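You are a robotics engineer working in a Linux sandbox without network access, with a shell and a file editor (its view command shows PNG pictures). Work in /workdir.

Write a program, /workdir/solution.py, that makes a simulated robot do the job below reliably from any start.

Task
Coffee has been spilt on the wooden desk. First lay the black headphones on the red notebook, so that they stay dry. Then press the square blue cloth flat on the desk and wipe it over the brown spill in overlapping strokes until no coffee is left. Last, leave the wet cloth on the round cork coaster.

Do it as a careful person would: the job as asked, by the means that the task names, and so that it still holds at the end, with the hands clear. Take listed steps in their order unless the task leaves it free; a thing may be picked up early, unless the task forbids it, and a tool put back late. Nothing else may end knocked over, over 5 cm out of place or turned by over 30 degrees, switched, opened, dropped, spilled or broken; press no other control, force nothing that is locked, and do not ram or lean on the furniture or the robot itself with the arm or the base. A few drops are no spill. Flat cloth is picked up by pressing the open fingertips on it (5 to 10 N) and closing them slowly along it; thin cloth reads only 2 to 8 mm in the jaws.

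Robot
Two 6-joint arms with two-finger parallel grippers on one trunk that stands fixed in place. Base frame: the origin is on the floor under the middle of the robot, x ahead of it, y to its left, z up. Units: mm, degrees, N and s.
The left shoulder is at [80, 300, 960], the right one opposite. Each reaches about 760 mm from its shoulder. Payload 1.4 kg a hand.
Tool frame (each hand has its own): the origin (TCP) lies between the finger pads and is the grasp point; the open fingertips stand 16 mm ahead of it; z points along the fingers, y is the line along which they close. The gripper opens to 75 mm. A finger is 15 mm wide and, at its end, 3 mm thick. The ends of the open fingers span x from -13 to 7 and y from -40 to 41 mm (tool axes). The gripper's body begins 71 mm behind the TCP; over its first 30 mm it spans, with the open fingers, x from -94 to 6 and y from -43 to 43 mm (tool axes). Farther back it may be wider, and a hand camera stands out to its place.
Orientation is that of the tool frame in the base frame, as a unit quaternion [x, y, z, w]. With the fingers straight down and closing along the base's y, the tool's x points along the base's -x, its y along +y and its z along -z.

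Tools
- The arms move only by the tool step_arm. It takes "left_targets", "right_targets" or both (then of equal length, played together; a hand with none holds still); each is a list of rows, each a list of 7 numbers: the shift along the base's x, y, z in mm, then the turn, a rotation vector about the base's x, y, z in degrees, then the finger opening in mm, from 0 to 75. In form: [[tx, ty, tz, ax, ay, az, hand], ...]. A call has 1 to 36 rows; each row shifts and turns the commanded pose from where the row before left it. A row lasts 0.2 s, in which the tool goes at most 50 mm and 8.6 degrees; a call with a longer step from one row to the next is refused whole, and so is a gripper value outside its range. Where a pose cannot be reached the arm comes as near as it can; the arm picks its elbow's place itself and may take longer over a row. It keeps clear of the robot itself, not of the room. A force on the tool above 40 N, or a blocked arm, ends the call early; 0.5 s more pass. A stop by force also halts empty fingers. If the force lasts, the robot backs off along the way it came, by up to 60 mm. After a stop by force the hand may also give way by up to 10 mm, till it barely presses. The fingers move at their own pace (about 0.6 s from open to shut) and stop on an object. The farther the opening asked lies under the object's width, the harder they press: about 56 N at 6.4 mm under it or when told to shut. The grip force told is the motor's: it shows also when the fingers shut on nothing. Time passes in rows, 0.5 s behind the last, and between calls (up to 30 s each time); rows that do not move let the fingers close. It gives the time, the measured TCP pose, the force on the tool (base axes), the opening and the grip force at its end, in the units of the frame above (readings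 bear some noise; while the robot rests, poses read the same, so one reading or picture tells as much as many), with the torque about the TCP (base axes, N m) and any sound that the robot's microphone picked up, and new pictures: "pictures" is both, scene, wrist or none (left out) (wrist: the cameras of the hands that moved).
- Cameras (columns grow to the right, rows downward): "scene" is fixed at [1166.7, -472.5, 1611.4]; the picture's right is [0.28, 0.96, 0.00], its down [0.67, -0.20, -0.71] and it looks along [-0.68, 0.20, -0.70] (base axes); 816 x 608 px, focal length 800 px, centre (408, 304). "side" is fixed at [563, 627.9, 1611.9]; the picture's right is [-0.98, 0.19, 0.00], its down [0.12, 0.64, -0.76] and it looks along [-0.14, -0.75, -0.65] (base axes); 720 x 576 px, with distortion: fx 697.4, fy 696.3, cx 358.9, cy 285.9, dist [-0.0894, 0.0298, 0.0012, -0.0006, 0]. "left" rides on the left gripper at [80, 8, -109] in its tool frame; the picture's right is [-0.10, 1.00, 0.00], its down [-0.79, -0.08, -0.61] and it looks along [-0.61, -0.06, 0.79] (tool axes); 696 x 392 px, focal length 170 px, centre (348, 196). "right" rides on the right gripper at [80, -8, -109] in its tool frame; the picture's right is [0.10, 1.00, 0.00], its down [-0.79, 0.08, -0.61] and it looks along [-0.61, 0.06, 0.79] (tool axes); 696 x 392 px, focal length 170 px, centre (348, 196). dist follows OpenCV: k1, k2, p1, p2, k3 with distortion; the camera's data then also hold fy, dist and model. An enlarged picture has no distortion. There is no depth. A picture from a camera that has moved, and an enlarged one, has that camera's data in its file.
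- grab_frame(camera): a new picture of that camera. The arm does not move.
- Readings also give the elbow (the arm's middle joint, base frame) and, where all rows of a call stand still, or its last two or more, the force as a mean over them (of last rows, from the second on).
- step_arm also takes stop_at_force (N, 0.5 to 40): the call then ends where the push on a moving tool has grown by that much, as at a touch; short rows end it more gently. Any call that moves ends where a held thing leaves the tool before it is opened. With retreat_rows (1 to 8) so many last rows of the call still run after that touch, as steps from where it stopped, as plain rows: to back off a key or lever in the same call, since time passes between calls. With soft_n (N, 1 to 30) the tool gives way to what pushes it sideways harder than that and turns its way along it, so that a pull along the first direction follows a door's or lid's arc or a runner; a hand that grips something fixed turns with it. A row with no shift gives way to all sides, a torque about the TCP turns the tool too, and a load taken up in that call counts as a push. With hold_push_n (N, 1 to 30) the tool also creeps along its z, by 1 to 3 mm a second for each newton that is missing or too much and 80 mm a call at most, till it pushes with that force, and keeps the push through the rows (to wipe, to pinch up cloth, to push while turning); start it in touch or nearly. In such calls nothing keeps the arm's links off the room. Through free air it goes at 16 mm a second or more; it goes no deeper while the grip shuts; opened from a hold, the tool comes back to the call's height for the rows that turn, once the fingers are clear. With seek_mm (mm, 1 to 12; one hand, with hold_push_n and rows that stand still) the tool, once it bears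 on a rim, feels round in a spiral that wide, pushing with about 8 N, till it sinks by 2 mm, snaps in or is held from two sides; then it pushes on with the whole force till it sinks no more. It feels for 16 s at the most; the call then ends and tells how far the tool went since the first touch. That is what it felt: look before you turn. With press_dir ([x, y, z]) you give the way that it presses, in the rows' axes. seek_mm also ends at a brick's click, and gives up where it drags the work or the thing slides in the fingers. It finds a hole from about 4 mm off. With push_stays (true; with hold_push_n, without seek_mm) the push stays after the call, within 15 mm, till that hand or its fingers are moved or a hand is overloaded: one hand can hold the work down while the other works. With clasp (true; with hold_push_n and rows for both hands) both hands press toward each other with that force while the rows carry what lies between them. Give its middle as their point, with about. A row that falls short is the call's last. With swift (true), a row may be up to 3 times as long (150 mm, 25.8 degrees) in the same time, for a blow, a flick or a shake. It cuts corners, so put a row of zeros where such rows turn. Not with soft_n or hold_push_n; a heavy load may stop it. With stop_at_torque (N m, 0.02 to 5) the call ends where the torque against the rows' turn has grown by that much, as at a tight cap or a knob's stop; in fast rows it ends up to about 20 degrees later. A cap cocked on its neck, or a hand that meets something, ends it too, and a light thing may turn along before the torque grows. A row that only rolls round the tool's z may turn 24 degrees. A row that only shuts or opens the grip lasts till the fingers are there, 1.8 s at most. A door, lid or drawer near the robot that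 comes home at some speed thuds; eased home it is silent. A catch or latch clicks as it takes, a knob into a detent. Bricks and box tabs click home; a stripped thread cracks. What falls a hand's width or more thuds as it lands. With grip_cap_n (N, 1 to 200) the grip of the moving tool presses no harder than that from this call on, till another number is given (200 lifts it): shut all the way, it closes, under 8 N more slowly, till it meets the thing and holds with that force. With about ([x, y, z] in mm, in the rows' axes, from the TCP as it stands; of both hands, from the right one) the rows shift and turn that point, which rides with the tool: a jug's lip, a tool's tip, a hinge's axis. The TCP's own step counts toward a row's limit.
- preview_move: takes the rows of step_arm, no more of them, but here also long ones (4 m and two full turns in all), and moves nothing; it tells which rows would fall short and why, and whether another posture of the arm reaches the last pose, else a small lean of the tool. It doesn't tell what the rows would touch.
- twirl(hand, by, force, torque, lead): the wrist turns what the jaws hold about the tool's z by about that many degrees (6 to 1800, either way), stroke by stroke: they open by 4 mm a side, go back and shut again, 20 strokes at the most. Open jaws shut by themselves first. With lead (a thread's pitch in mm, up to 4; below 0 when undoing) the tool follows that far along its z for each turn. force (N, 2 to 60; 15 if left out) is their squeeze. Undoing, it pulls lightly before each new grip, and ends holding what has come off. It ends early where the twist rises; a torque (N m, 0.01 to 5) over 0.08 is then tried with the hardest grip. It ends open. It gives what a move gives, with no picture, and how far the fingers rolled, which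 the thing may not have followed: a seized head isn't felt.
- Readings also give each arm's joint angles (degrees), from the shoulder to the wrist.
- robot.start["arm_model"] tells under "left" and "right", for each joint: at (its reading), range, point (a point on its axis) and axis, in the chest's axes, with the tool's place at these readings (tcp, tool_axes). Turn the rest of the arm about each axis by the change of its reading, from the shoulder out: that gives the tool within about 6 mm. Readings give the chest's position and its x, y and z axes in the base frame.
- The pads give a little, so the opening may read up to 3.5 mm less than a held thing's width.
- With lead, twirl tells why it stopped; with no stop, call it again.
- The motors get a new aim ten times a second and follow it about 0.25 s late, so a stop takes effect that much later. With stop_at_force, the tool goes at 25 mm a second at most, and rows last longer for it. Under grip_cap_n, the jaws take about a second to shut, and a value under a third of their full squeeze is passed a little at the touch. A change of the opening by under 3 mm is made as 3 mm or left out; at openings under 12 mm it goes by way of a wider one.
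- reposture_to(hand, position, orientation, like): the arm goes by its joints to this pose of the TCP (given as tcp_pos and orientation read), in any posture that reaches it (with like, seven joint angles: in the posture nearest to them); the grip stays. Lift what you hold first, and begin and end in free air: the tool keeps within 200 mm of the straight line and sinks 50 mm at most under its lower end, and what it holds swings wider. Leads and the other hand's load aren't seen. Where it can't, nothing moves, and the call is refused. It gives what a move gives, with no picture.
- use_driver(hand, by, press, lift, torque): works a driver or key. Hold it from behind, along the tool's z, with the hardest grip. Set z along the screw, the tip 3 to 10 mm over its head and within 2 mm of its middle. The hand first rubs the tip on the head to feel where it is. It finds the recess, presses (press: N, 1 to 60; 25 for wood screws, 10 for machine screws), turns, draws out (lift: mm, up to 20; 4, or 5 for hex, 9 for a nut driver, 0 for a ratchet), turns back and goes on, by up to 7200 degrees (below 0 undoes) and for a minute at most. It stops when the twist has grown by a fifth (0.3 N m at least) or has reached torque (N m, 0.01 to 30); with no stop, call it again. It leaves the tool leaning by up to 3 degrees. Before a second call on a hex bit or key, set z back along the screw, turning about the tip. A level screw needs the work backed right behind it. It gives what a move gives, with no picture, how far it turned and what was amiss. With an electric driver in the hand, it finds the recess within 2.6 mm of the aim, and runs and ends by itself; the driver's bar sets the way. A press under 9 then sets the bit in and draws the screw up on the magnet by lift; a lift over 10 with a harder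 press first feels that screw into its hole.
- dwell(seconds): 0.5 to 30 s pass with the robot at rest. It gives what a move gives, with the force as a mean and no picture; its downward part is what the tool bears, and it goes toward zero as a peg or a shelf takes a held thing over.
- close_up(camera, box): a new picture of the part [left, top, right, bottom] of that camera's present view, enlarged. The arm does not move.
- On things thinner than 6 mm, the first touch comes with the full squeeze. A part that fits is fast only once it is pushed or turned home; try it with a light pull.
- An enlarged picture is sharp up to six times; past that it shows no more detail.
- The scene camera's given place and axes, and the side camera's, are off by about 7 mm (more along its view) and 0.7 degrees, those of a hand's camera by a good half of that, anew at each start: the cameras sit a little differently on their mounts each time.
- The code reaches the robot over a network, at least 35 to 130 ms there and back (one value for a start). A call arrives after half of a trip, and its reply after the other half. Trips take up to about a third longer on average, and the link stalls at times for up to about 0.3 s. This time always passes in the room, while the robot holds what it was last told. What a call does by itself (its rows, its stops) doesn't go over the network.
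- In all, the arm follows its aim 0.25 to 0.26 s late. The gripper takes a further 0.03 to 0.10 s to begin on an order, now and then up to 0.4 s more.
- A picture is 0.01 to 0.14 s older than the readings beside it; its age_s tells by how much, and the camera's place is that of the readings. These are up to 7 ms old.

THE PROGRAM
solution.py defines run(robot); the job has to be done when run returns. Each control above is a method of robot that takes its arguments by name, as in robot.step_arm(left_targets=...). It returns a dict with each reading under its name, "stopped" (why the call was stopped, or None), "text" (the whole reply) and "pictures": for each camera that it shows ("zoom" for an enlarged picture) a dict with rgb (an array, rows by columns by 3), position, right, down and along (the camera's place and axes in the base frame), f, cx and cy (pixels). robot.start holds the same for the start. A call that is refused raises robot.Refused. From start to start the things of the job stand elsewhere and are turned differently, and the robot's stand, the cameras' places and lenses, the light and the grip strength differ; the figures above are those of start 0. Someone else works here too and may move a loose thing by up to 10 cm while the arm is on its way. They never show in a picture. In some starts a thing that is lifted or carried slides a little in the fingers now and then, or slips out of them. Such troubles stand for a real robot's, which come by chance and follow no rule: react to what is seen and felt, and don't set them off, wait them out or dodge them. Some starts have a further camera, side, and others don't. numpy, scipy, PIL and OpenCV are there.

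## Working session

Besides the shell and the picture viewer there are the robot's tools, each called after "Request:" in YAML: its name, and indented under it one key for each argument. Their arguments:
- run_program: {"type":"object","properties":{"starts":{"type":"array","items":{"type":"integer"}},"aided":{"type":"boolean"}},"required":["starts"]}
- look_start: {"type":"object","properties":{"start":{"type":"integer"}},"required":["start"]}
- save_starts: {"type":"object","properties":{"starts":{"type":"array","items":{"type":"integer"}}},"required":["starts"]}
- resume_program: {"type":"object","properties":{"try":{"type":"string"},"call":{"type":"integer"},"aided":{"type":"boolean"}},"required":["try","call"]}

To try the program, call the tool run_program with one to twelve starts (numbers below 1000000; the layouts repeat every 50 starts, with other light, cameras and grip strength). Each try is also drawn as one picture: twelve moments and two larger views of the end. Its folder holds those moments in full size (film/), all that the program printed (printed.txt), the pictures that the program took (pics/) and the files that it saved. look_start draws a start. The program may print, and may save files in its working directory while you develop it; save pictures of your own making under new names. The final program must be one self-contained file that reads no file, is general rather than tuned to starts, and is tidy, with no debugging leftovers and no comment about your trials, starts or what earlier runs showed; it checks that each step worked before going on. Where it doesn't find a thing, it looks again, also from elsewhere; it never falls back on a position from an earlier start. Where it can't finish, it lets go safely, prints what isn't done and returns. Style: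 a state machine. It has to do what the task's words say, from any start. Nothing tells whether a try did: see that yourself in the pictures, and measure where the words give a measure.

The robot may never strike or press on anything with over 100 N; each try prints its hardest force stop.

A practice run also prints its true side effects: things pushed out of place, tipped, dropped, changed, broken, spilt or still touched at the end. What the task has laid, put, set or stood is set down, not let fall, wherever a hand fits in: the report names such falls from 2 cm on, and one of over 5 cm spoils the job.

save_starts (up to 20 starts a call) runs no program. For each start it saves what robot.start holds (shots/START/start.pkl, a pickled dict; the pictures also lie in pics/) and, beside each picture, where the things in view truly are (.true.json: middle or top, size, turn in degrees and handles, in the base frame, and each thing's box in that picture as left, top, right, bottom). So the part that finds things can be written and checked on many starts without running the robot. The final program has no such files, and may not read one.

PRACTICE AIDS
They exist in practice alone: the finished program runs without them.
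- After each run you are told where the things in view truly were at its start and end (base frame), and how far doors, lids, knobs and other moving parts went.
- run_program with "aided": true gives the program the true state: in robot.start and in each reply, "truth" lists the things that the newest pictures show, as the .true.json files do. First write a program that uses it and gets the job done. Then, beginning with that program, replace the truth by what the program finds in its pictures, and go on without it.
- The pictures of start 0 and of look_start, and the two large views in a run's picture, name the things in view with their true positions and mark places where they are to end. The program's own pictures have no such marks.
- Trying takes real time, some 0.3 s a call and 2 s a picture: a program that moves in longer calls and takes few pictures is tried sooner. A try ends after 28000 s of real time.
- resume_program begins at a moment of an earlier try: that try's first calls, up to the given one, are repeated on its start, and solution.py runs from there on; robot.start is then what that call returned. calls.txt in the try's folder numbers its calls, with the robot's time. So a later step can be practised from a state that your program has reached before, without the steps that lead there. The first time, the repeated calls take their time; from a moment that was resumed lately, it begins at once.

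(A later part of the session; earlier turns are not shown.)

View /workdir/out/a.png

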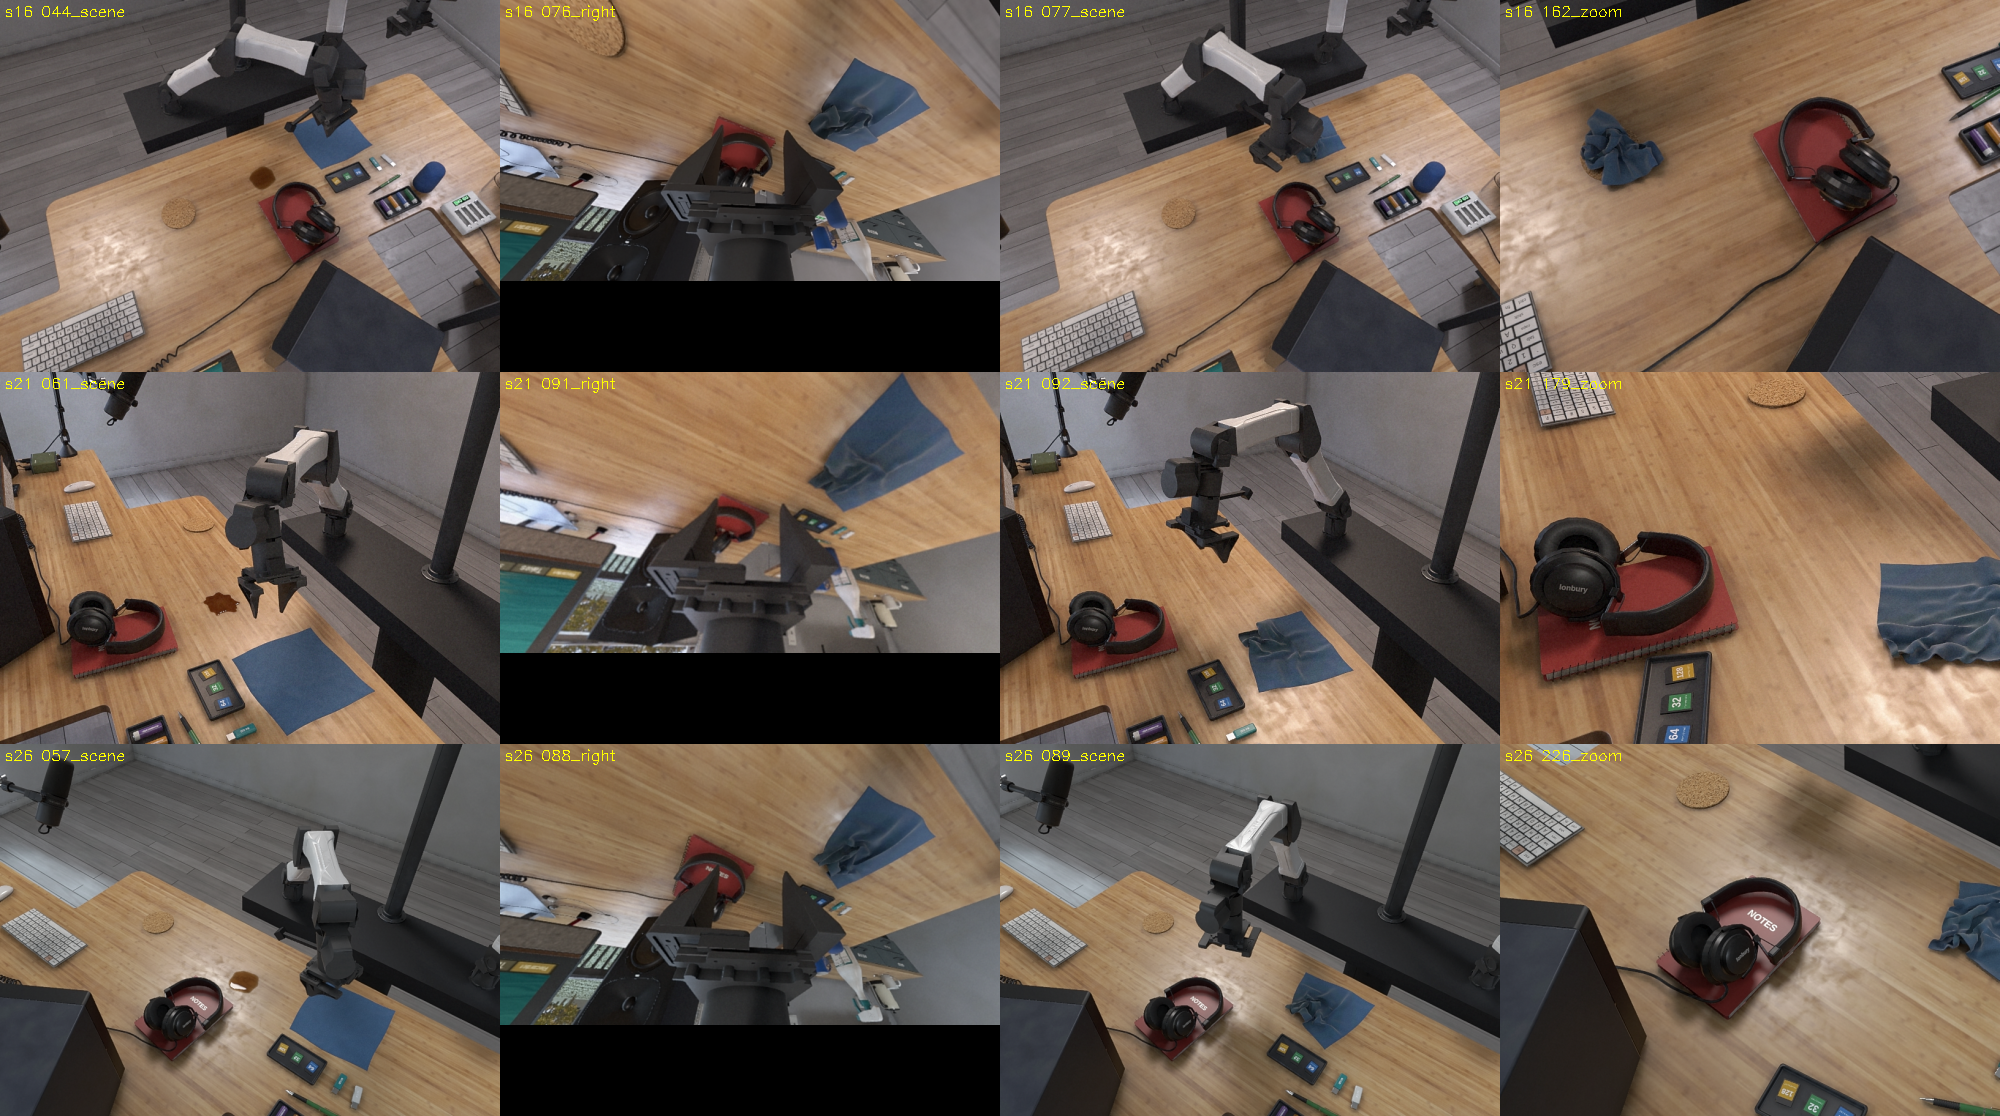

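```bash
cd /workdir; ls; ls runs | tail -20; wc -l src/*; cat src/a_head.py
```

```text
__pycache__
build.sh
dev
lg.sh
out
pics
runs
shots
solution.py
src
start0
006_start7
006_start9
007_start0
007_start1
007_start10
007_start14
007_start18
007_start20
007_start22
007_start25
007_start26
007_start29
007_start3
007_start8
008_start16
008_start21
008_start26
009_start16
009_start21
009_start26
  220 src/a_head.py
   71 src/b_reg.py
  151 src/c_find.py
  161 src/d_arm.py
  426 src/e_job.py
   71 src/z_debug.py
 1100 total
"""Lay the headphones on the notebook, wipe up the coffee, leave the cloth on the coaster.

All places are in the desk frame: the base frame as the fixed scene camera sees it. Each picture of the
wrist camera is matched to the wood grain in the scene camera's picture, which tells where the hand truly is.
Units are mm, degrees and N.
"""
import copy
from dataclasses import dataclass

import cv2
import numpy as np
from scipy.optimize import least_squares

DESK = 820.0
UP = np.array([0.0, 0.0, 1.0])
FINGERTIP = 16.0

NOTEBOOK_SIZE = (210.0, 155.0)
NOTEBOOK_TOP = DESK + 13.0
COASTER_RADIUS = 50.0
COASTER_TOP = DESK + 6.0

# The headphones, measured from their middle, with x pointing from the band to the cups.
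BAND_CENTRE = np.array([-24.0, 0.0])
BAND_RADIUS = 74.0
BAND_HEIGHT = 34.0
CUP_HEIGHT = 60.0
CUPS = ((np.array([42.0, 42.0]), (36.0, 15.0)), (np.array([57.0, -10.0]), (36.0, 15.0)))


# ---------------------------------------------------------------- geometry

def rotation(vector):
    return cv2.Rodrigues(np.radians(np.asarray(vector, float)))[0]


def rotation_vector(matrix):
    return np.degrees(cv2.Rodrigues(matrix)[0].ravel())


def from_quaternion(quaternion):
    x, y, z, w = np.asarray(quaternion, float) / np.linalg.norm(quaternion)
    cross = np.array([[0, -z, y], [z, 0, -x], [-y, x, 0]])
    return np.eye(3) + 2 * w * cross + 2 * cross @ cross


def direction(angle):
    return np.array([np.cos(np.radians(angle)), np.sin(np.radians(angle))])


def bearing(vector):
    return float(np.degrees(np.arctan2(vector[1], vector[0])))


def turned(points, angle):
    c, s = direction(angle)
    return np.asarray(points, float) @ np.array([[c, s], [-s, c]])


def wrapped(angle):
    return (angle + 180.0) % 360.0 - 180.0


def distance(a, b):
    return float(np.linalg.norm(np.asarray(a, float)[:2] - np.asarray(b, float)[:2]))


def at_height(point, z):
    return np.array([point[0], point[1], z], float)


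def fingers_down(yaw, tilt=0.0, toward=0.0):
    """Tool orientation: straight down, turned by yaw, then with the tips tilted toward a bearing."""
    c, s = direction(toward)
    return rotation([s * tilt, -c * tilt, 0]) @ rotation([0, 0, yaw]) @ np.diag([-1.0, 1.0, -1.0])


class Grid:
    """A raster on the desk: rows run along x, columns along y."""

    def __init__(self, low, high, step):
        self.low, self.step = np.array(low[:2], float), step
        self.x, self.y = np.meshgrid(np.arange(low[0], high[0], step), np.arange(low[1], high[1], step),
                                     indexing="ij")

    @classmethod
    def around(cls, centre, half, step):
        centre = np.asarray(centre[:2], float)
        return cls(centre - half, centre + half + step / 2, step)

    def points(self, z):
        return np.stack([self.x, self.y, np.full_like(self.x, z)], -1)

    def places(self, mask):
        return np.stack([self.x[mask], self.y[mask]], -1)

    def peak(self, values):
        index = np.unravel_index(np.argmax(values), values.shape)
        return self.low + self.step * np.array(index), float(values[index])

    def distance_from(self, point):
        return np.hypot(self.x - point[0], self.y - point[1])

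    def blur(self, values, size):
        return cv2.GaussianBlur(np.asarray(values, np.float32), (0, 0), size / self.step)

    def mean_over(self, values, mask, size):
        return self.blur(values * mask, size) / (self.blur(mask, size) + 1e-4)

    def morph(self, mask, operation, radius):
        size = 2 * int(round(radius / self.step)) + 1
        disc = cv2.getStructuringElement(cv2.MORPH_ELLIPSE, (size, size))
        return cv2.morphologyEx(mask.astype(np.uint8), operation, disc) > 0

    def blobs(self, mask, least_area):
        count, labels, stats, _ = cv2.connectedComponentsWithStats(mask.astype(np.uint8))
        areas = stats[:, cv2.CC_STAT_AREA] * self.step ** 2
        return [labels == i for i in sorted(range(1, count), key=lambda i: -areas[i]) if areas[i] >= least_area]


WORK_AREA = ((170.0, -790.0), (870.0, 370.0))


# ---------------------------------------------------------------- pictures

@dataclass
class Tones:
    """A picture laid on a level plane, as log ratios to the colour of the wood."""
    light: np.ndarray
    red: np.ndarray
    yellow: np.ndarray
    seen: np.ndarray

    @property
    def wood(self):
        return self.seen & (self.light > -0.75) & (np.abs(self.red - self.yellow) < 0.17) & \
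            (np.abs(self.red + self.yellow + 0.05) < 0.4)

    @property
    def notebook(self):
        return self.seen & (self.red - self.yellow > 0.3) & (self.red > 0.0) & (self.yellow < -0.1)

    @property
    def cloth(self):
        return self.seen & (self.red < -0.38) & (self.red + self.yellow < -0.85) & (self.light > -1.5)

    @property
    def coffee(self):
        return self.seen & (self.light < -0.5) & (self.red > 0.12) & (self.yellow > -0.05)

    @property
    def black(self):
        """From 0 to 1: how dark and colourless a place is."""
        return self.seen * np.clip((-self.red - self.yellow - 0.08) / 0.35, 0, 1) * \
            np.clip((-self.light - 0.25) / 0.4, 0, 1) * (self.red < 0.03) * ~self.cloth


class View:
    """One picture with its camera."""

    def __init__(self, picture, like=None):
        self.rgb = np.ascontiguousarray(picture["rgb"])
        self.origin = np.array(picture["position"], float)
        self.axes = np.array([picture["right"], picture["down"], picture["along"]], float)
        self.focal = float(picture["f"])
        self.centre = np.array([picture["cx"], picture["cy"]], float)
        self.clear = np.full(self.rgb.shape[:2], 255, np.uint8)
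        self.wood_colour = like.wood_colour if like else self._wood_colour()

    def _rays(self, stride):
        v, u = np.mgrid[:self.rgb.shape[0]:stride, :self.rgb.shape[1]:stride]
        return np.stack([u - self.centre[0], v - self.centre[1], np.full(u.shape, self.focal)], -1) @ self.axes

    def _wood_colour(self):
        rays = self._rays(4)
        hits = self.origin + rays * ((DESK - self.origin[2]) / np.minimum(rays[..., 2:], -1e-3))
        colour = np.log(self.rgb[::4, ::4] + 4.0)
        red, yellow = colour[..., 0] - colour[..., 1], colour[..., 1] - colour[..., 2]
        warm = (red > 0.05) & (yellow > 0.17) & (yellow > 0.55 * red) & (colour[..., 1] > 3.7)
        on_desk = warm & np.all((hits[..., :2] > WORK_AREA[0]) & (hits[..., :2] < WORK_AREA[1]), -1)
        for mask in (on_desk, warm):
            if mask.sum() > 50:
                return np.median(colour[mask], 0)
        return np.median(colour.reshape(-1, 3), 0)

    def hide_gripper(self, tcp, tool, opening):
        rays = self._rays(1) @ tool
        self.clear[-rays[..., 0] > 1.45 * rays[..., 2]] = 0
        for side in (-1, 1):
            inner = opening / 2
            finger = np.array([[9, inner - 7, 24], [9, inner + 10, 24], [12, inner + 31, -66], [12, inner - 6, -72],
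                               [-45, inner - 7, -60]]) * [1, side, 1]
            outline = cv2.convexHull(self.project(tcp + finger @ tool.T).astype(np.int32))
            cv2.fillConvexPoly(self.clear, outline, 0)
        return self

    def corrected(self, fix, pivot):
        """The same picture with its camera turned about the pivot by fix[:3] and shifted by fix[3:]."""
        view, turn = copy.copy(self), rotation(fix[:3])
        view.origin = pivot + turn @ (self.origin - pivot) + fix[3:]
        view.axes = self.axes @ turn.T
        return view

    def project(self, points):
        local = (np.asarray(points, float) - self.origin) @ self.axes.T
        pixels = self.centre + self.focal * local[..., :2] / np.maximum(local[..., 2:], 1e-3)
        return np.clip(pixels, -1e4, 1e4).astype(np.float32)

    def tones(self, grid, z=DESK):
        pixels = self.project(grid.points(z)) - 0.5
        colour = cv2.remap(self.rgb, pixels, None, cv2.INTER_LINEAR)
        seen = cv2.remap(self.clear, pixels, None, cv2.INTER_LINEAR) == 255
        ratio = (np.log(colour + 4.0) - self.wood_colour).astype(np.float32)
        return Tones(ratio.mean(2), ratio[..., 0] - ratio[..., 1], ratio[..., 1] - ratio[..., 2], seen)

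    def footprint(self, grid):
        """About how many mm of the desk one pixel covers, at each place."""
        offset = grid.points(DESK) - self.origin
        depth = np.maximum(offset @ self.axes[2], 1.0)
        return depth / self.focal * np.sqrt(depth / (self.origin[2] - DESK))
```

```bash
cd /workdir; cat src/b_reg.py src/c_find.py
```

```text
class Grain:
    """The wood grain as the scene camera sees it: the landmark that locates the hand's camera."""
    STEP = 1.5
    PATCH = 16
    SPREAD = np.array([3.0, 3.0, 3.0, 12.0, 12.0, 8.0])

    def __init__(self, view):
        self.view = view

    @staticmethod
    def _pattern(view, grid):
        tones = view.tones(grid)
        usable = grid.blur(tones.wood, 1.5) > 0.7
        usable = grid.morph(usable & (view.footprint(grid) < 5.0), cv2.MORPH_ERODE, 3.0)
        detail = grid.mean_over(tones.light, usable, 1.2) - grid.mean_over(tones.light, usable, 4.5)
        contrast = np.sqrt(grid.mean_over(detail ** 2, usable, 7.5) + 0.008 ** 2)
        return (detail / contrast * usable).astype(np.float32), usable

    def _matches(self, view, grid, known, search):
        """Places in the view, where they lie in the landmark, and how sharp each match is along x and y."""
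        (reference, known), (pattern, usable), half = known, self._pattern(view, grid), self.PATCH
        cells = range(search + half, len(pattern) - search - half, 12)
        found = []
        for i in cells:
            for j in cells:
                if not known[i, j] or usable[i - half:i + half, j - half:j + half].mean() < 0.75:
                    continue
                wide = half + search
                fit = cv2.matchTemplate(reference[i - wide:i + wide, j - wide:j + wide],
                                        pattern[i - half:i + half, j - half:j + half], cv2.TM_CCOEFF_NORMED)
                _, best, _, (v, u) = cv2.minMaxLoc(fit)
                if best > 0.35 and 0 < u < 2 * search and 0 < v < 2 * search:
                    before, after = np.array([fit[u - 1, v], fit[u, v - 1]]), np.array([fit[u + 1, v], fit[u, v + 1]])
                    sharpness = 2 * best - before - after + 1e-6
                    shift = np.array([u, v]) - search + (after - before) / (2 * sharpness)
                    place = np.array([grid.x[i, j], grid.y[i, j]])
                    found.append([place, place + shift * grid.step, np.sqrt(np.clip(sharpness / 0.1, 0.02, 1))])
        return np.array(found).reshape(-1, 3, 2).transpose(1, 0, 2)

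    def locate(self, view, pivot, fix):
        """The turn about the pivot and the shift that put the view on the landmark, or None."""
        grid = Grid.around(view.origin + 60 * view.axes[2], 270.0, self.STEP)
        known, chance = self._pattern(self.view, grid), np.random.default_rng(0)
        for search, tolerance in ((28, 4.0), (8, 2.0)):
            guess = view.corrected(fix, pivot)
            seen, true, weight = self._matches(guess, grid, known, search)
            if len(seen) < 12:
                return None
            rays = (np.c_[seen, np.full(len(seen), DESK)] - guess.origin) @ rotation(fix[:3])

            def misses(trial):
                origin, aimed = view.corrected(trial, pivot).origin, rays @ rotation(trial[:3]).T
                return (origin + aimed * (DESK - origin[2]) / aimed[:, 2:])[:, :2] - true

            miss = misses(fix)
            slope = np.stack([misses(fix + step) - miss for step in np.eye(6)], -1)
            prior, steps = np.diag(4 / self.SPREAD ** 2), []
            for _ in range(300):
                some = chance.choice(len(seen), 4, replace=False)
                part = slope[some].reshape(-1, 6)
                steps.append(-np.linalg.solve(part.T @ part + prior, part.T @ miss[some].ravel() + prior @ fix))
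            step = max(steps, key=lambda s: (np.linalg.norm(miss + slope @ s, axis=1) < tolerance).sum())
            fix = least_squares(lambda trial: np.r_[(misses(trial) * weight).ravel(), trial / (2 * self.SPREAD)],
                                fix + step, loss="cauchy").x
        agree = np.linalg.norm(misses(fix), axis=1) < 2.5
        self.support = (int(agree.sum()), len(agree))  # DEBUG
        if agree.sum() < 15 or agree.mean() < 0.45 or np.any(np.abs(fix) > 4 * self.SPREAD):
            return None
        return fix


# ---------------------------------------------------------------- finding things

@dataclass
class Found:
    centre: np.ndarray
    heading: float = 0.0
    score: float = 0.0
    points: np.ndarray = None


def balanced(plus, minus):
    plus, minus = np.asarray(plus, np.float32), np.asarray(minus, np.float32)
    return plus / plus.sum() - minus / minus.sum()


def best_fit(grid, maps, shape, headings, half):
    """Slide and turn a shape over maps of evidence; shape(x, y) gives one array of weights for each map."""
    patch = Grid.around((0, 0), grid.step * np.ceil(half / grid.step), grid.step)
    fits = []
    for heading in headings:
        local = turned(np.stack([patch.x, patch.y], -1), -heading)
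        scores = sum(cv2.filter2D(np.asarray(evidence, np.float32), -1, weights, borderType=cv2.BORDER_CONSTANT)
                     for evidence, weights in zip(maps, shape(local[..., 0], local[..., 1])))
        centre, score = grid.peak(scores)
        fits.append(Found(centre, float(wrapped(heading)), score))
    return max(fits, key=lambda fit: fit.score)


def search(evidence, shape, half, period, near=None, within=150.0):
    """A coarse fit over the desk or round a place, then a fine one; evidence(grid) gives the maps."""
    grid = Grid(*WORK_AREA, 4.0) if near is None else Grid.around(near, within + half, 4.0)
    rough = best_fit(grid, evidence(grid), shape, np.arange(0, period, 10.0), half)
    grid = Grid.around(rough.centre, half + 20, 1.5)
    return best_fit(grid, evidence(grid), shape, rough.heading + np.arange(-12, 13, 2.0), half)


def averaged(values, weights):
    return sum(v * w for v, w in zip(values, weights)) / np.maximum(sum(weights), 1e-6)


def find_headphones(views, floor=DESK, near=None):
    """Fits the arc of the band's upper edge and the two cups; the heading points from band to cups."""
    def evidence(grid):
        layers = [[view.tones(grid, floor + height) for view in views] for height in (BAND_HEIGHT, CUP_HEIGHT)]
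        return [averaged([t.black - 0.3 for t in layer], [1.0 * t.seen for t in layer]) for layer in layers]

    def shape(x, y):
        off = np.abs(np.hypot(x - BAND_CENTRE[0], y - BAND_CENTRE[1]) - BAND_RADIUS)
        arc, beyond = x < -8, (x > 14) & (x < 45) & (y < -50)
        band = balanced(arc & (off < 4), arc & (off > 9) & (off < 20) | beyond & (off < 6))
        cups = sum((((x - c[0]) / a) ** 2 + ((y - c[1]) / b) ** 2 < 1) for c, (a, b) in CUPS)
        return 0.7 * band, 0.3 * balanced(cups, (np.hypot(x + 45, y) < 25) | (np.hypot(x - 50, y + 85) < 20))

    found = search(evidence, shape, 125.0, 360, near)
    return found if found.score > 0.42 else None


def find_notebook(views, near=None):
    """Fits the cover's rectangle; what is neither red nor wood may hide it and counts for nothing."""
    def evidence(grid):
        layer = [view.tones(grid, NOTEBOOK_TOP) for view in views]
        return [averaged([1.0 * t.notebook - t.wood for t in layer], [1.0 * (t.notebook | t.wood) for t in layer])]

    def shape(x, y):
        outside = np.maximum(np.abs(x) - NOTEBOOK_SIZE[0] / 2, np.abs(y) - NOTEBOOK_SIZE[1] / 2)
        cover = np.clip(0.5 - outside / 2, 0, 1) * (1 + 2 * (outside > -20))
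        return [balanced(cover, np.clip(0.5 + outside / 2, 0, 1) * (outside < 25)) * 0.5]

    found = search(evidence, shape, 165.0, 180, near)
    length, width = NOTEBOOK_SIZE
    corners = np.array([[1, 1], [1, -1], [-1, -1], [-1, 1]]) * [length / 2, width / 2]
    found.points = found.centre + turned(corners, found.heading)
    return found if found.score > 0.3 else None


def find_cloth(views):
    """The largest patch of the cloth's blue that does not stand up from the desk."""
    grid = Grid(*WORK_AREA, 3.0)
    layer = [view.tones(grid, DESK + 3) for view in views]
    votes = sum(1.0 * t.cloth - t.wood for t in layer)
    blue = grid.morph(grid.morph(votes > 0, cv2.MORPH_CLOSE, 6), cv2.MORPH_OPEN, 12)
    for blob in grid.blobs(blue, 3000):
        points = grid.places(blob)
        if points.mean(0)[0] < WORK_AREA[1][0] - 200:
            return Found(points.mean(0), score=len(points) * grid.step ** 2, points=points)
    return None


def find_spill(views):
    """The largest brown patch that has wood round it."""
    grid = Grid(*WORK_AREA, 2.0)
    layer = [view.tones(grid) for view in views]
    wood = np.any([t.wood for t in layer], 0)
    brown = sum(1.0 * t.coffee - 0.5 * t.wood for t in layer) > 0
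    brown = grid.morph(grid.morph(grid.blur(brown, 2) > 0.5, cv2.MORPH_CLOSE, 6), cv2.MORPH_OPEN, 4)
    for blob in grid.blobs(brown, 600):
        rim = grid.morph(blob, cv2.MORPH_DILATE, 16) & ~grid.morph(blob, cv2.MORPH_DILATE, 6)
        if wood[rim].mean() > 0.6 and grid.morph(blob, cv2.MORPH_ERODE, 10).any():
            points = grid.places(blob)
            return Found(points.mean(0), score=len(points) * grid.step ** 2, points=points)
    return None


def speckle(view, grid):
    """How grainy each wood-coloured place is in all directions, against the rest; wood varies only across."""
    tones = view.tones(grid, COASTER_TOP)
    usable = grid.morph(grid.blur(tones.wood, 2.5) > 0.55, cv2.MORPH_ERODE, 5) & tones.seen
    usable &= view.footprint(grid) < 3.0
    if usable.sum() * grid.step ** 2 < 5000:
        return np.zeros_like(tones.light), np.zeros_like(tones.light)
    gx, gy = np.gradient(grid.blur(tones.light, 0.9) - grid.blur(tones.light, 3.0))
    xx, xy, yy = (grid.mean_over(v, usable, 3.0) for v in (gx * gx, gx * gy, gy * gy))
    least = 0.5 * np.log(np.maximum((xx + yy) / 2 - np.hypot((xx - yy) / 2, xy), 1e-8))
    return np.clip(least - np.median(least[usable]), -0.5, 1.5), usable / view.footprint(grid) ** 2


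def find_coaster(views, near=None):
    """The speckled disc with plain wood round it."""
    grid = Grid(*WORK_AREA, 1.0) if near is None else Grid.around(near, 220.0, 1.0)
    values, weights = zip(*(speckle(view, grid) for view in views))
    coarse = Grid(grid.low, grid.low + grid.x.shape, 2.0)
    grainy, known = averaged(values, weights)[::2, ::2], (sum(weights) > 0)[::2, ::2]
    radius = Grid.around((0, 0), 76.0, 2.0).distance_from((0, 0))

    def mean(area):
        area = area.astype(np.float32)
        total, count = (cv2.filter2D(v.astype(np.float32), -1, area, borderType=cv2.BORDER_CONSTANT)
                        for v in (grainy * known, known))
        return total / np.maximum(count, 0.6 * area.sum())

    inside = mean(radius < COASTER_RADIUS)
    centre, score = coarse.peak(inside - np.maximum(mean((radius > COASTER_RADIUS + 4) & (radius < 76)), 0))
    return Found(centre, score=score) if score > 0.7 else None


def find_traces(views, near):
    """Coffee left round a place: patches that are both yellower and darker than the wood about them."""
    grid = Grid.around(near, 230.0, 1.5)
    votes, seen = np.zeros(grid.x.shape), np.zeros(grid.x.shape, bool)
    for view in views:
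        tones = view.tones(grid)
        desk = tones.wood | tones.coffee | (tones.seen & (tones.yellow > 0) & (tones.red > -0.05))
        desk = grid.morph(grid.morph(desk, cv2.MORPH_CLOSE, 3), cv2.MORPH_ERODE, 6) & (view.footprint(grid) < 3.0)
        yellow, light = (grid.blur(v, 1.5) - grid.mean_over(v, desk & tones.wood, 18)
                         for v in (tones.yellow, tones.light))
        stained = (yellow > 0.16) & (light < -0.1) | (grid.blur(tones.coffee, 2) > 0.7) & (light < -0.4)
        votes += desk * np.where(stained, 1.0, -0.6)
        seen |= desk
    return grid, votes > 0, seen
```

```bash
cd /workdir; cat src/d_arm.py src/z_debug.py; cat build.sh lg.sh
```

```text
# ---------------------------------------------------------------- the arm

class Blocked(Exception):
    """A move did not get where it should."""


class Chain:
    """The arm's joints, to tell beforehand which poses lie well within reach."""
    ELBOW, LEAST_BEND, MARGIN = 2, 40.0, 7.0

    def __init__(self, start, hand):
        model, chest = start["arm_model"][hand], np.array(start["chest axes"]).T
        real = [i for i, axis in enumerate(model["axis"]) if np.linalg.norm(axis) > 0]
        self.rest = np.array(model["at"])[real]
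        self.limits = np.array(model["range"])[real] + [self.MARGIN, -self.MARGIN]
        self.limits[self.ELBOW, 0] = self.LEAST_BEND
        self.points = np.array(model["point"])[real] @ chest.T + start["chest position"]
        self.axes = np.array(model["axis"])[real] @ chest.T
        self.axes /= np.linalg.norm(self.axes, axis=1, keepdims=True)
        self.tcp = chest @ model["tcp"] + start["chest position"]
        left, _, right = np.linalg.svd(chest @ np.array(model["tool_axes"]).T)
        self.tool = left @ right
        self.shoulder = self.points[0, :2]

    def _forward(self, joints):
        turn, shift, points, axes = np.eye(3), np.zeros(3), [], []
        for point, axis, angle in zip(self.points, self.axes, joints - self.rest):
            points.append(turn @ point + shift)
            axes.append(turn @ axis)
            own = rotation(axis * angle)
            turn, shift = turn @ own, shift + turn @ (point - own @ point)
        return turn @ self.tcp + shift, turn @ self.tool, np.array(points), np.array(axes)

    def reaches(self, position, tool):
        joints = self.rest.copy()
        for _ in range(40):
            tcp, now, points, axes = self._forward(joints)
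            error = np.r_[position - tcp, 200 * np.radians(rotation_vector(tool @ now.T))]
            if np.linalg.norm(error) < 1.0:
                return True
            slope = np.vstack([np.cross(axes, tcp - points).T, 200 * axes.T])
            step = np.degrees(np.linalg.solve(slope.T @ slope + 100 * np.eye(6), slope.T @ error))
            moved = np.clip(joints + step * min(1.0, 25 / np.abs(step).max()), *self.limits.T)
            if np.abs(moved - joints).max() < 0.02:
                break
            joints = moved
        return False


class Arm:
    """One arm, moved in the desk frame; fix is the turn and shift from its readings to that frame."""
    PRESS = {"press_dir": [0, 0, -1]}

    def __init__(self, robot, hand):
        self.robot, self.hand = robot, hand
        self.chain = Chain(robot.start, hand)
        self.reply = robot.start
        self.fix = np.zeros(6)
        self.opening = 75.0

    @property
    def read_tcp(self):
        return np.array(self.reply[f"{self.hand}_tcp_pos"], float)

    @property
    def read_tool(self):
        return from_quaternion(self.reply[f"{self.hand}_orientation"])

    @property
    def gap(self):
        return float(self.reply[f"{self.hand}_finger_gap"])

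    @property
    def tcp(self):
        return self.read_tcp + self.fix[3:]

    @property
    def tool(self):
        return rotation(self.fix[:3]) @ self.read_tool

    @property
    def fell_short(self):
        return "out of reach" in self.reply["text"]

    def outward(self, place):
        return bearing(np.asarray(place[:2]) - self.chain.shoulder)

    def least_tilt(self, places, yaw, toward, least=0):
        """The least tilt of the fingers with which all the places are reached, or None."""
        back = rotation(-self.fix[:3])
        for tilt in range(least, 55, 3):
            tool = back @ fingers_down(yaw, tilt, toward)
            if all(self.chain.reaches(place - self.fix[3:], tool) for place in places):
                return tilt
        return None

    def upright(self, position, yaw, least=0):
        """The pose at this position and yaw with the fingers tilted outward no more than reach needs."""
        outward = self.outward(position)
        tilt = self.least_tilt([position], yaw, outward, least)
        if tilt is None:
            raise Blocked("a pose is out of reach")
        return position, fingers_down(yaw, tilt, outward)

    def rows(self, shift=(0, 0, 0), turn=(0, 0, 0), opening=None, pace=35.0, count=1):
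        """Even rows for a shift and a turn, while the opening goes evenly to the one given."""
        count = max(count, int(np.ceil(max(np.linalg.norm(shift) / pace, np.linalg.norm(turn) / 7.0))))
        openings = np.linspace(self.opening, self.opening if opening is None else opening, count + 1)[1:]
        self.opening = float(openings[-1])
        return [[float(v) for v in (*np.divide(shift, count), *np.divide(turn, count), width)] for width in openings]

    def play(self, rows, **options):
        """Runs the rows; False if something stopped them."""
        for first in range(0, len(rows), 36):
            self.reply = self.robot.step_arm(**{f"{self.hand}_targets": rows[first:first + 36]}, pictures="none",
                                             **options)
            if self.reply["stopped"]:
                return False
            if self.fell_short:
                break
        return True

    def move(self, position, tool=None, within=15.0, **options):
        """A straight move through free air, repeated till the soft arm is there; False if it was stopped."""
        tool = self.tool if tool is None else tool
        shape = {name: options.pop(name) for name in ("opening", "pace") if name in options}
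        for _ in range(4):
            if not self.play(self.rows(position - self.tcp, rotation_vector(tool @ self.tool.T), **shape), **options):
                return False
            miss = np.linalg.norm(position - self.tcp) + np.linalg.norm(rotation_vector(tool @ self.tool.T))
            if miss < within:
                return True
        if miss > within + 15:
            raise Blocked("the arm fell short of its aim")
        return True

    def go(self, position, tool=None, **options):
        if not self.move(np.asarray(position, float), tool, **options):
            raise Blocked(self.reply["stopped"])

    def rise(self, height, **options):
        """Draws the fingers back along themselves till they are at this height."""
        along = self.tool[:, 2]
        if self.tcp[2] < height - 10:
            self.go(self.tcp + along * (height - self.tcp[2]) / min(along[2], -0.7), within=25.0, **options)

    def travel(self, position, tool, **options):
        """Goes over everything on the desk; a wide turn of the wrist is made close to the robot."""
        position = np.asarray(position, float)
        if distance(position, self.tcp) > 110:
            self.rise(DESK + 115)
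        yaws = [bearing(-matrix[:, 0]) for matrix in (self.tool, tool)]
        if abs(yaws[0] - yaws[1]) > 100:
            between = self.chain.shoulder + 400 * direction(self.outward((position + self.tcp) / 2))
            self.go(*self.upright(at_height(between, DESK + 150), np.mean(yaws)), within=40.0)
        self.go(position, tool, **options)

    def set_fingers(self, opening, count, **options):
        return self.play(self.rows(opening=opening, count=count), **options)


# ---- development logging
import json as _json, time as _time, traceback as _tb
_LOG = []
def _log(*a):
    _LOG.append(' '.join(str(x) for x in a))
def _f(v): return np.round(np.asarray(v, float), 1).tolist()
class _Robot:
    def __init__(s, r):
        s._r = r; s.start = r.start; s.Refused = r.Refused; s.n = 0; s.job = None; s.seen = {}; s.meta = {}
    def __getattr__(s, name):
        def call(**k):
            s.n += 1
            rep = getattr(s._r, name)(**k)
            if name == 'step_arm':
                h = 'right' if 'right_targets' in k else 'left'; rows = np.array(k[h + '_targets'])
                a = s.job.arm; R = rotation(a.fix[:3]) @ from_quaternion(rep[h + '_orientation'])
                opt = {x: y for x, y in k.items() if x in ('hold_push_n', 'stop_at_force')}
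                _log(f"  {s.n:3d} t={rep['time']} n={len(rows)} d={np.round(rows[:, :3].sum(0)).astype(int).tolist()} o={rows[-1, 6]:.0f} -> {np.round(np.array(rep[h + '_tcp_pos']) + a.fix[3:]).astype(int).tolist()} yaw={bearing(-R[:, 0]):.0f} lean={_f(np.degrees(R[:2, 2]))} F={np.round(rep[h + '_ft_force']).astype(int).tolist()} gap={rep[h + '_finger_gap']}", list(opt.values()) or '', ('STOP ' + str(rep['stopped'])) if rep['stopped'] else '')
                extra = [l for l in rep['text'].split('\n') if l and not l.startswith(('left_', 'right_', 'chest', 'time', 'right joints allow', 'left joints allow'))]
                if extra: _log('      TEXT', ' | '.join(extra)[:400])
            else:
                s.meta[s.n] = dict(gap=s.job.arm.gap, tcp=_f(s.job.arm.read_tcp))
                _log(f"  {s.n:3d} {name} {list(k.values())}")
            t = rep.get('truth')
            if isinstance(t, dict): t = t.get('things', t)
            for x in t or []:
                if x['name'] in ('headphones', 'notebook', 'cleaning cloth', 'coaster'):
                    d = f"{x['centre']} yaw={x.get('yaw')} tilt={x.get('tilt')} z={x.get('foot_top_z', x.get('top_z'))} open={x.get('lies_open')}".replace(' yaw=None tilt=None', '').replace(' open=None', '')
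                    if s.seen.get(x['name']) != d: _log('      TRUE', x['name'], d)
                    s.seen[x['name']] = d
            return rep
        return call
def _wrap(owner, name, show):
    old = getattr(owner, name) if isinstance(owner, type) else owner[name]
    def new(*a, **k):
        r = old(*a, **k); t = show(r, *a, **k)
        if t: _log('     ', t)
        return r
    new.__name__ = name
    if isinstance(owner, type): setattr(owner, name, new)
    else: owner[name] = new
for _n in ('find_headphones', 'find_notebook', 'find_cloth', 'find_spill', 'find_coaster'):
    _wrap(globals(), _n, lambda r, *a, _n=_n, **k: f"{_n}: " + (f"{_f(r.centre)} h={r.heading:.0f} s={r.score:.2f}" if r else 'None'))
def _showfix(r, g, *a):
    _R.meta[_R.n]['fix'] = None if r is None else _f(r)
    return f"fix {None if r is None else _f(r)} {getattr(g, 'support', None)}"
_wrap(Grain, 'locate', _showfix)
_wrap(Job, 'coffee_left', lambda r, *a: 'coffee_left ' + ('None' if r is None else f"{len(r)} cells {_f(r.min(0))}..{_f(r.max(0))}"))
_STATES = []
def _state(name):
    old = getattr(Job, name)
    def new(self):
        _log('STATE', name); _STATES.append(name); return old(self)
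    new.__name__ = name; setattr(Job, name, new)
for _n in ('survey', 'recover', 'grasp_headphones', 'lay_headphones', 'check_headphones', 'take_cloth_to_wipe', 'wipe', 'check_desk', 'put_cloth_away', 'check_all'):
    _state(_n)
def run(robot):
    global _R
    _R = r = _Robot(robot); r.job = job = Job(r)
    try:
        job.run()
        if job.spill is not None:
            v = job.grain.view; uv = v.project(np.array([[x, y, 820.] for x in (job.spill.centre[0] - 130, job.spill.centre[0] + 330) for y in (min(job.coaster.centre[1] - 90, job.notebook.centre[1] - 140), job.spill.centre[1] + 200)]))
            b = np.r_[np.maximum(uv.min(0), 0), np.minimum(uv.max(0), v.rgb.shape[1::-1])]
            robot.close_up(camera='scene', box=[int(x) for x in b])
    except Exception:
        _log(_tb.format_exc()); print(_tb.format_exc()[-600:])
    open('log.txt', 'w').write('\n'.join(_LOG) + '\n'); _json.dump(r.meta, open('meta.json', 'w'))
    print(' '.join(s[:9] for s in _STATES))
#!/bin/bash
cd /workdir/src
if [ "$1" = final ]; then cat [a-y]_*.py | grep -v '# DEBUG$' > ../solution.py; else cat [a-z]_*.py > ../solution.py; fi
python -m py_compile ../solution.py && echo built $1
#!/bin/bash
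# lg.sh run from to : compact log
grep -v grab_frame runs/$1/log.txt | sed -n "$2,$3p" | sed 's/\.0\b//g; s/cleaning //; s/, /,/g; s/^ *//; s/headphones/hp/' | cut -c1-${4:-170}
```

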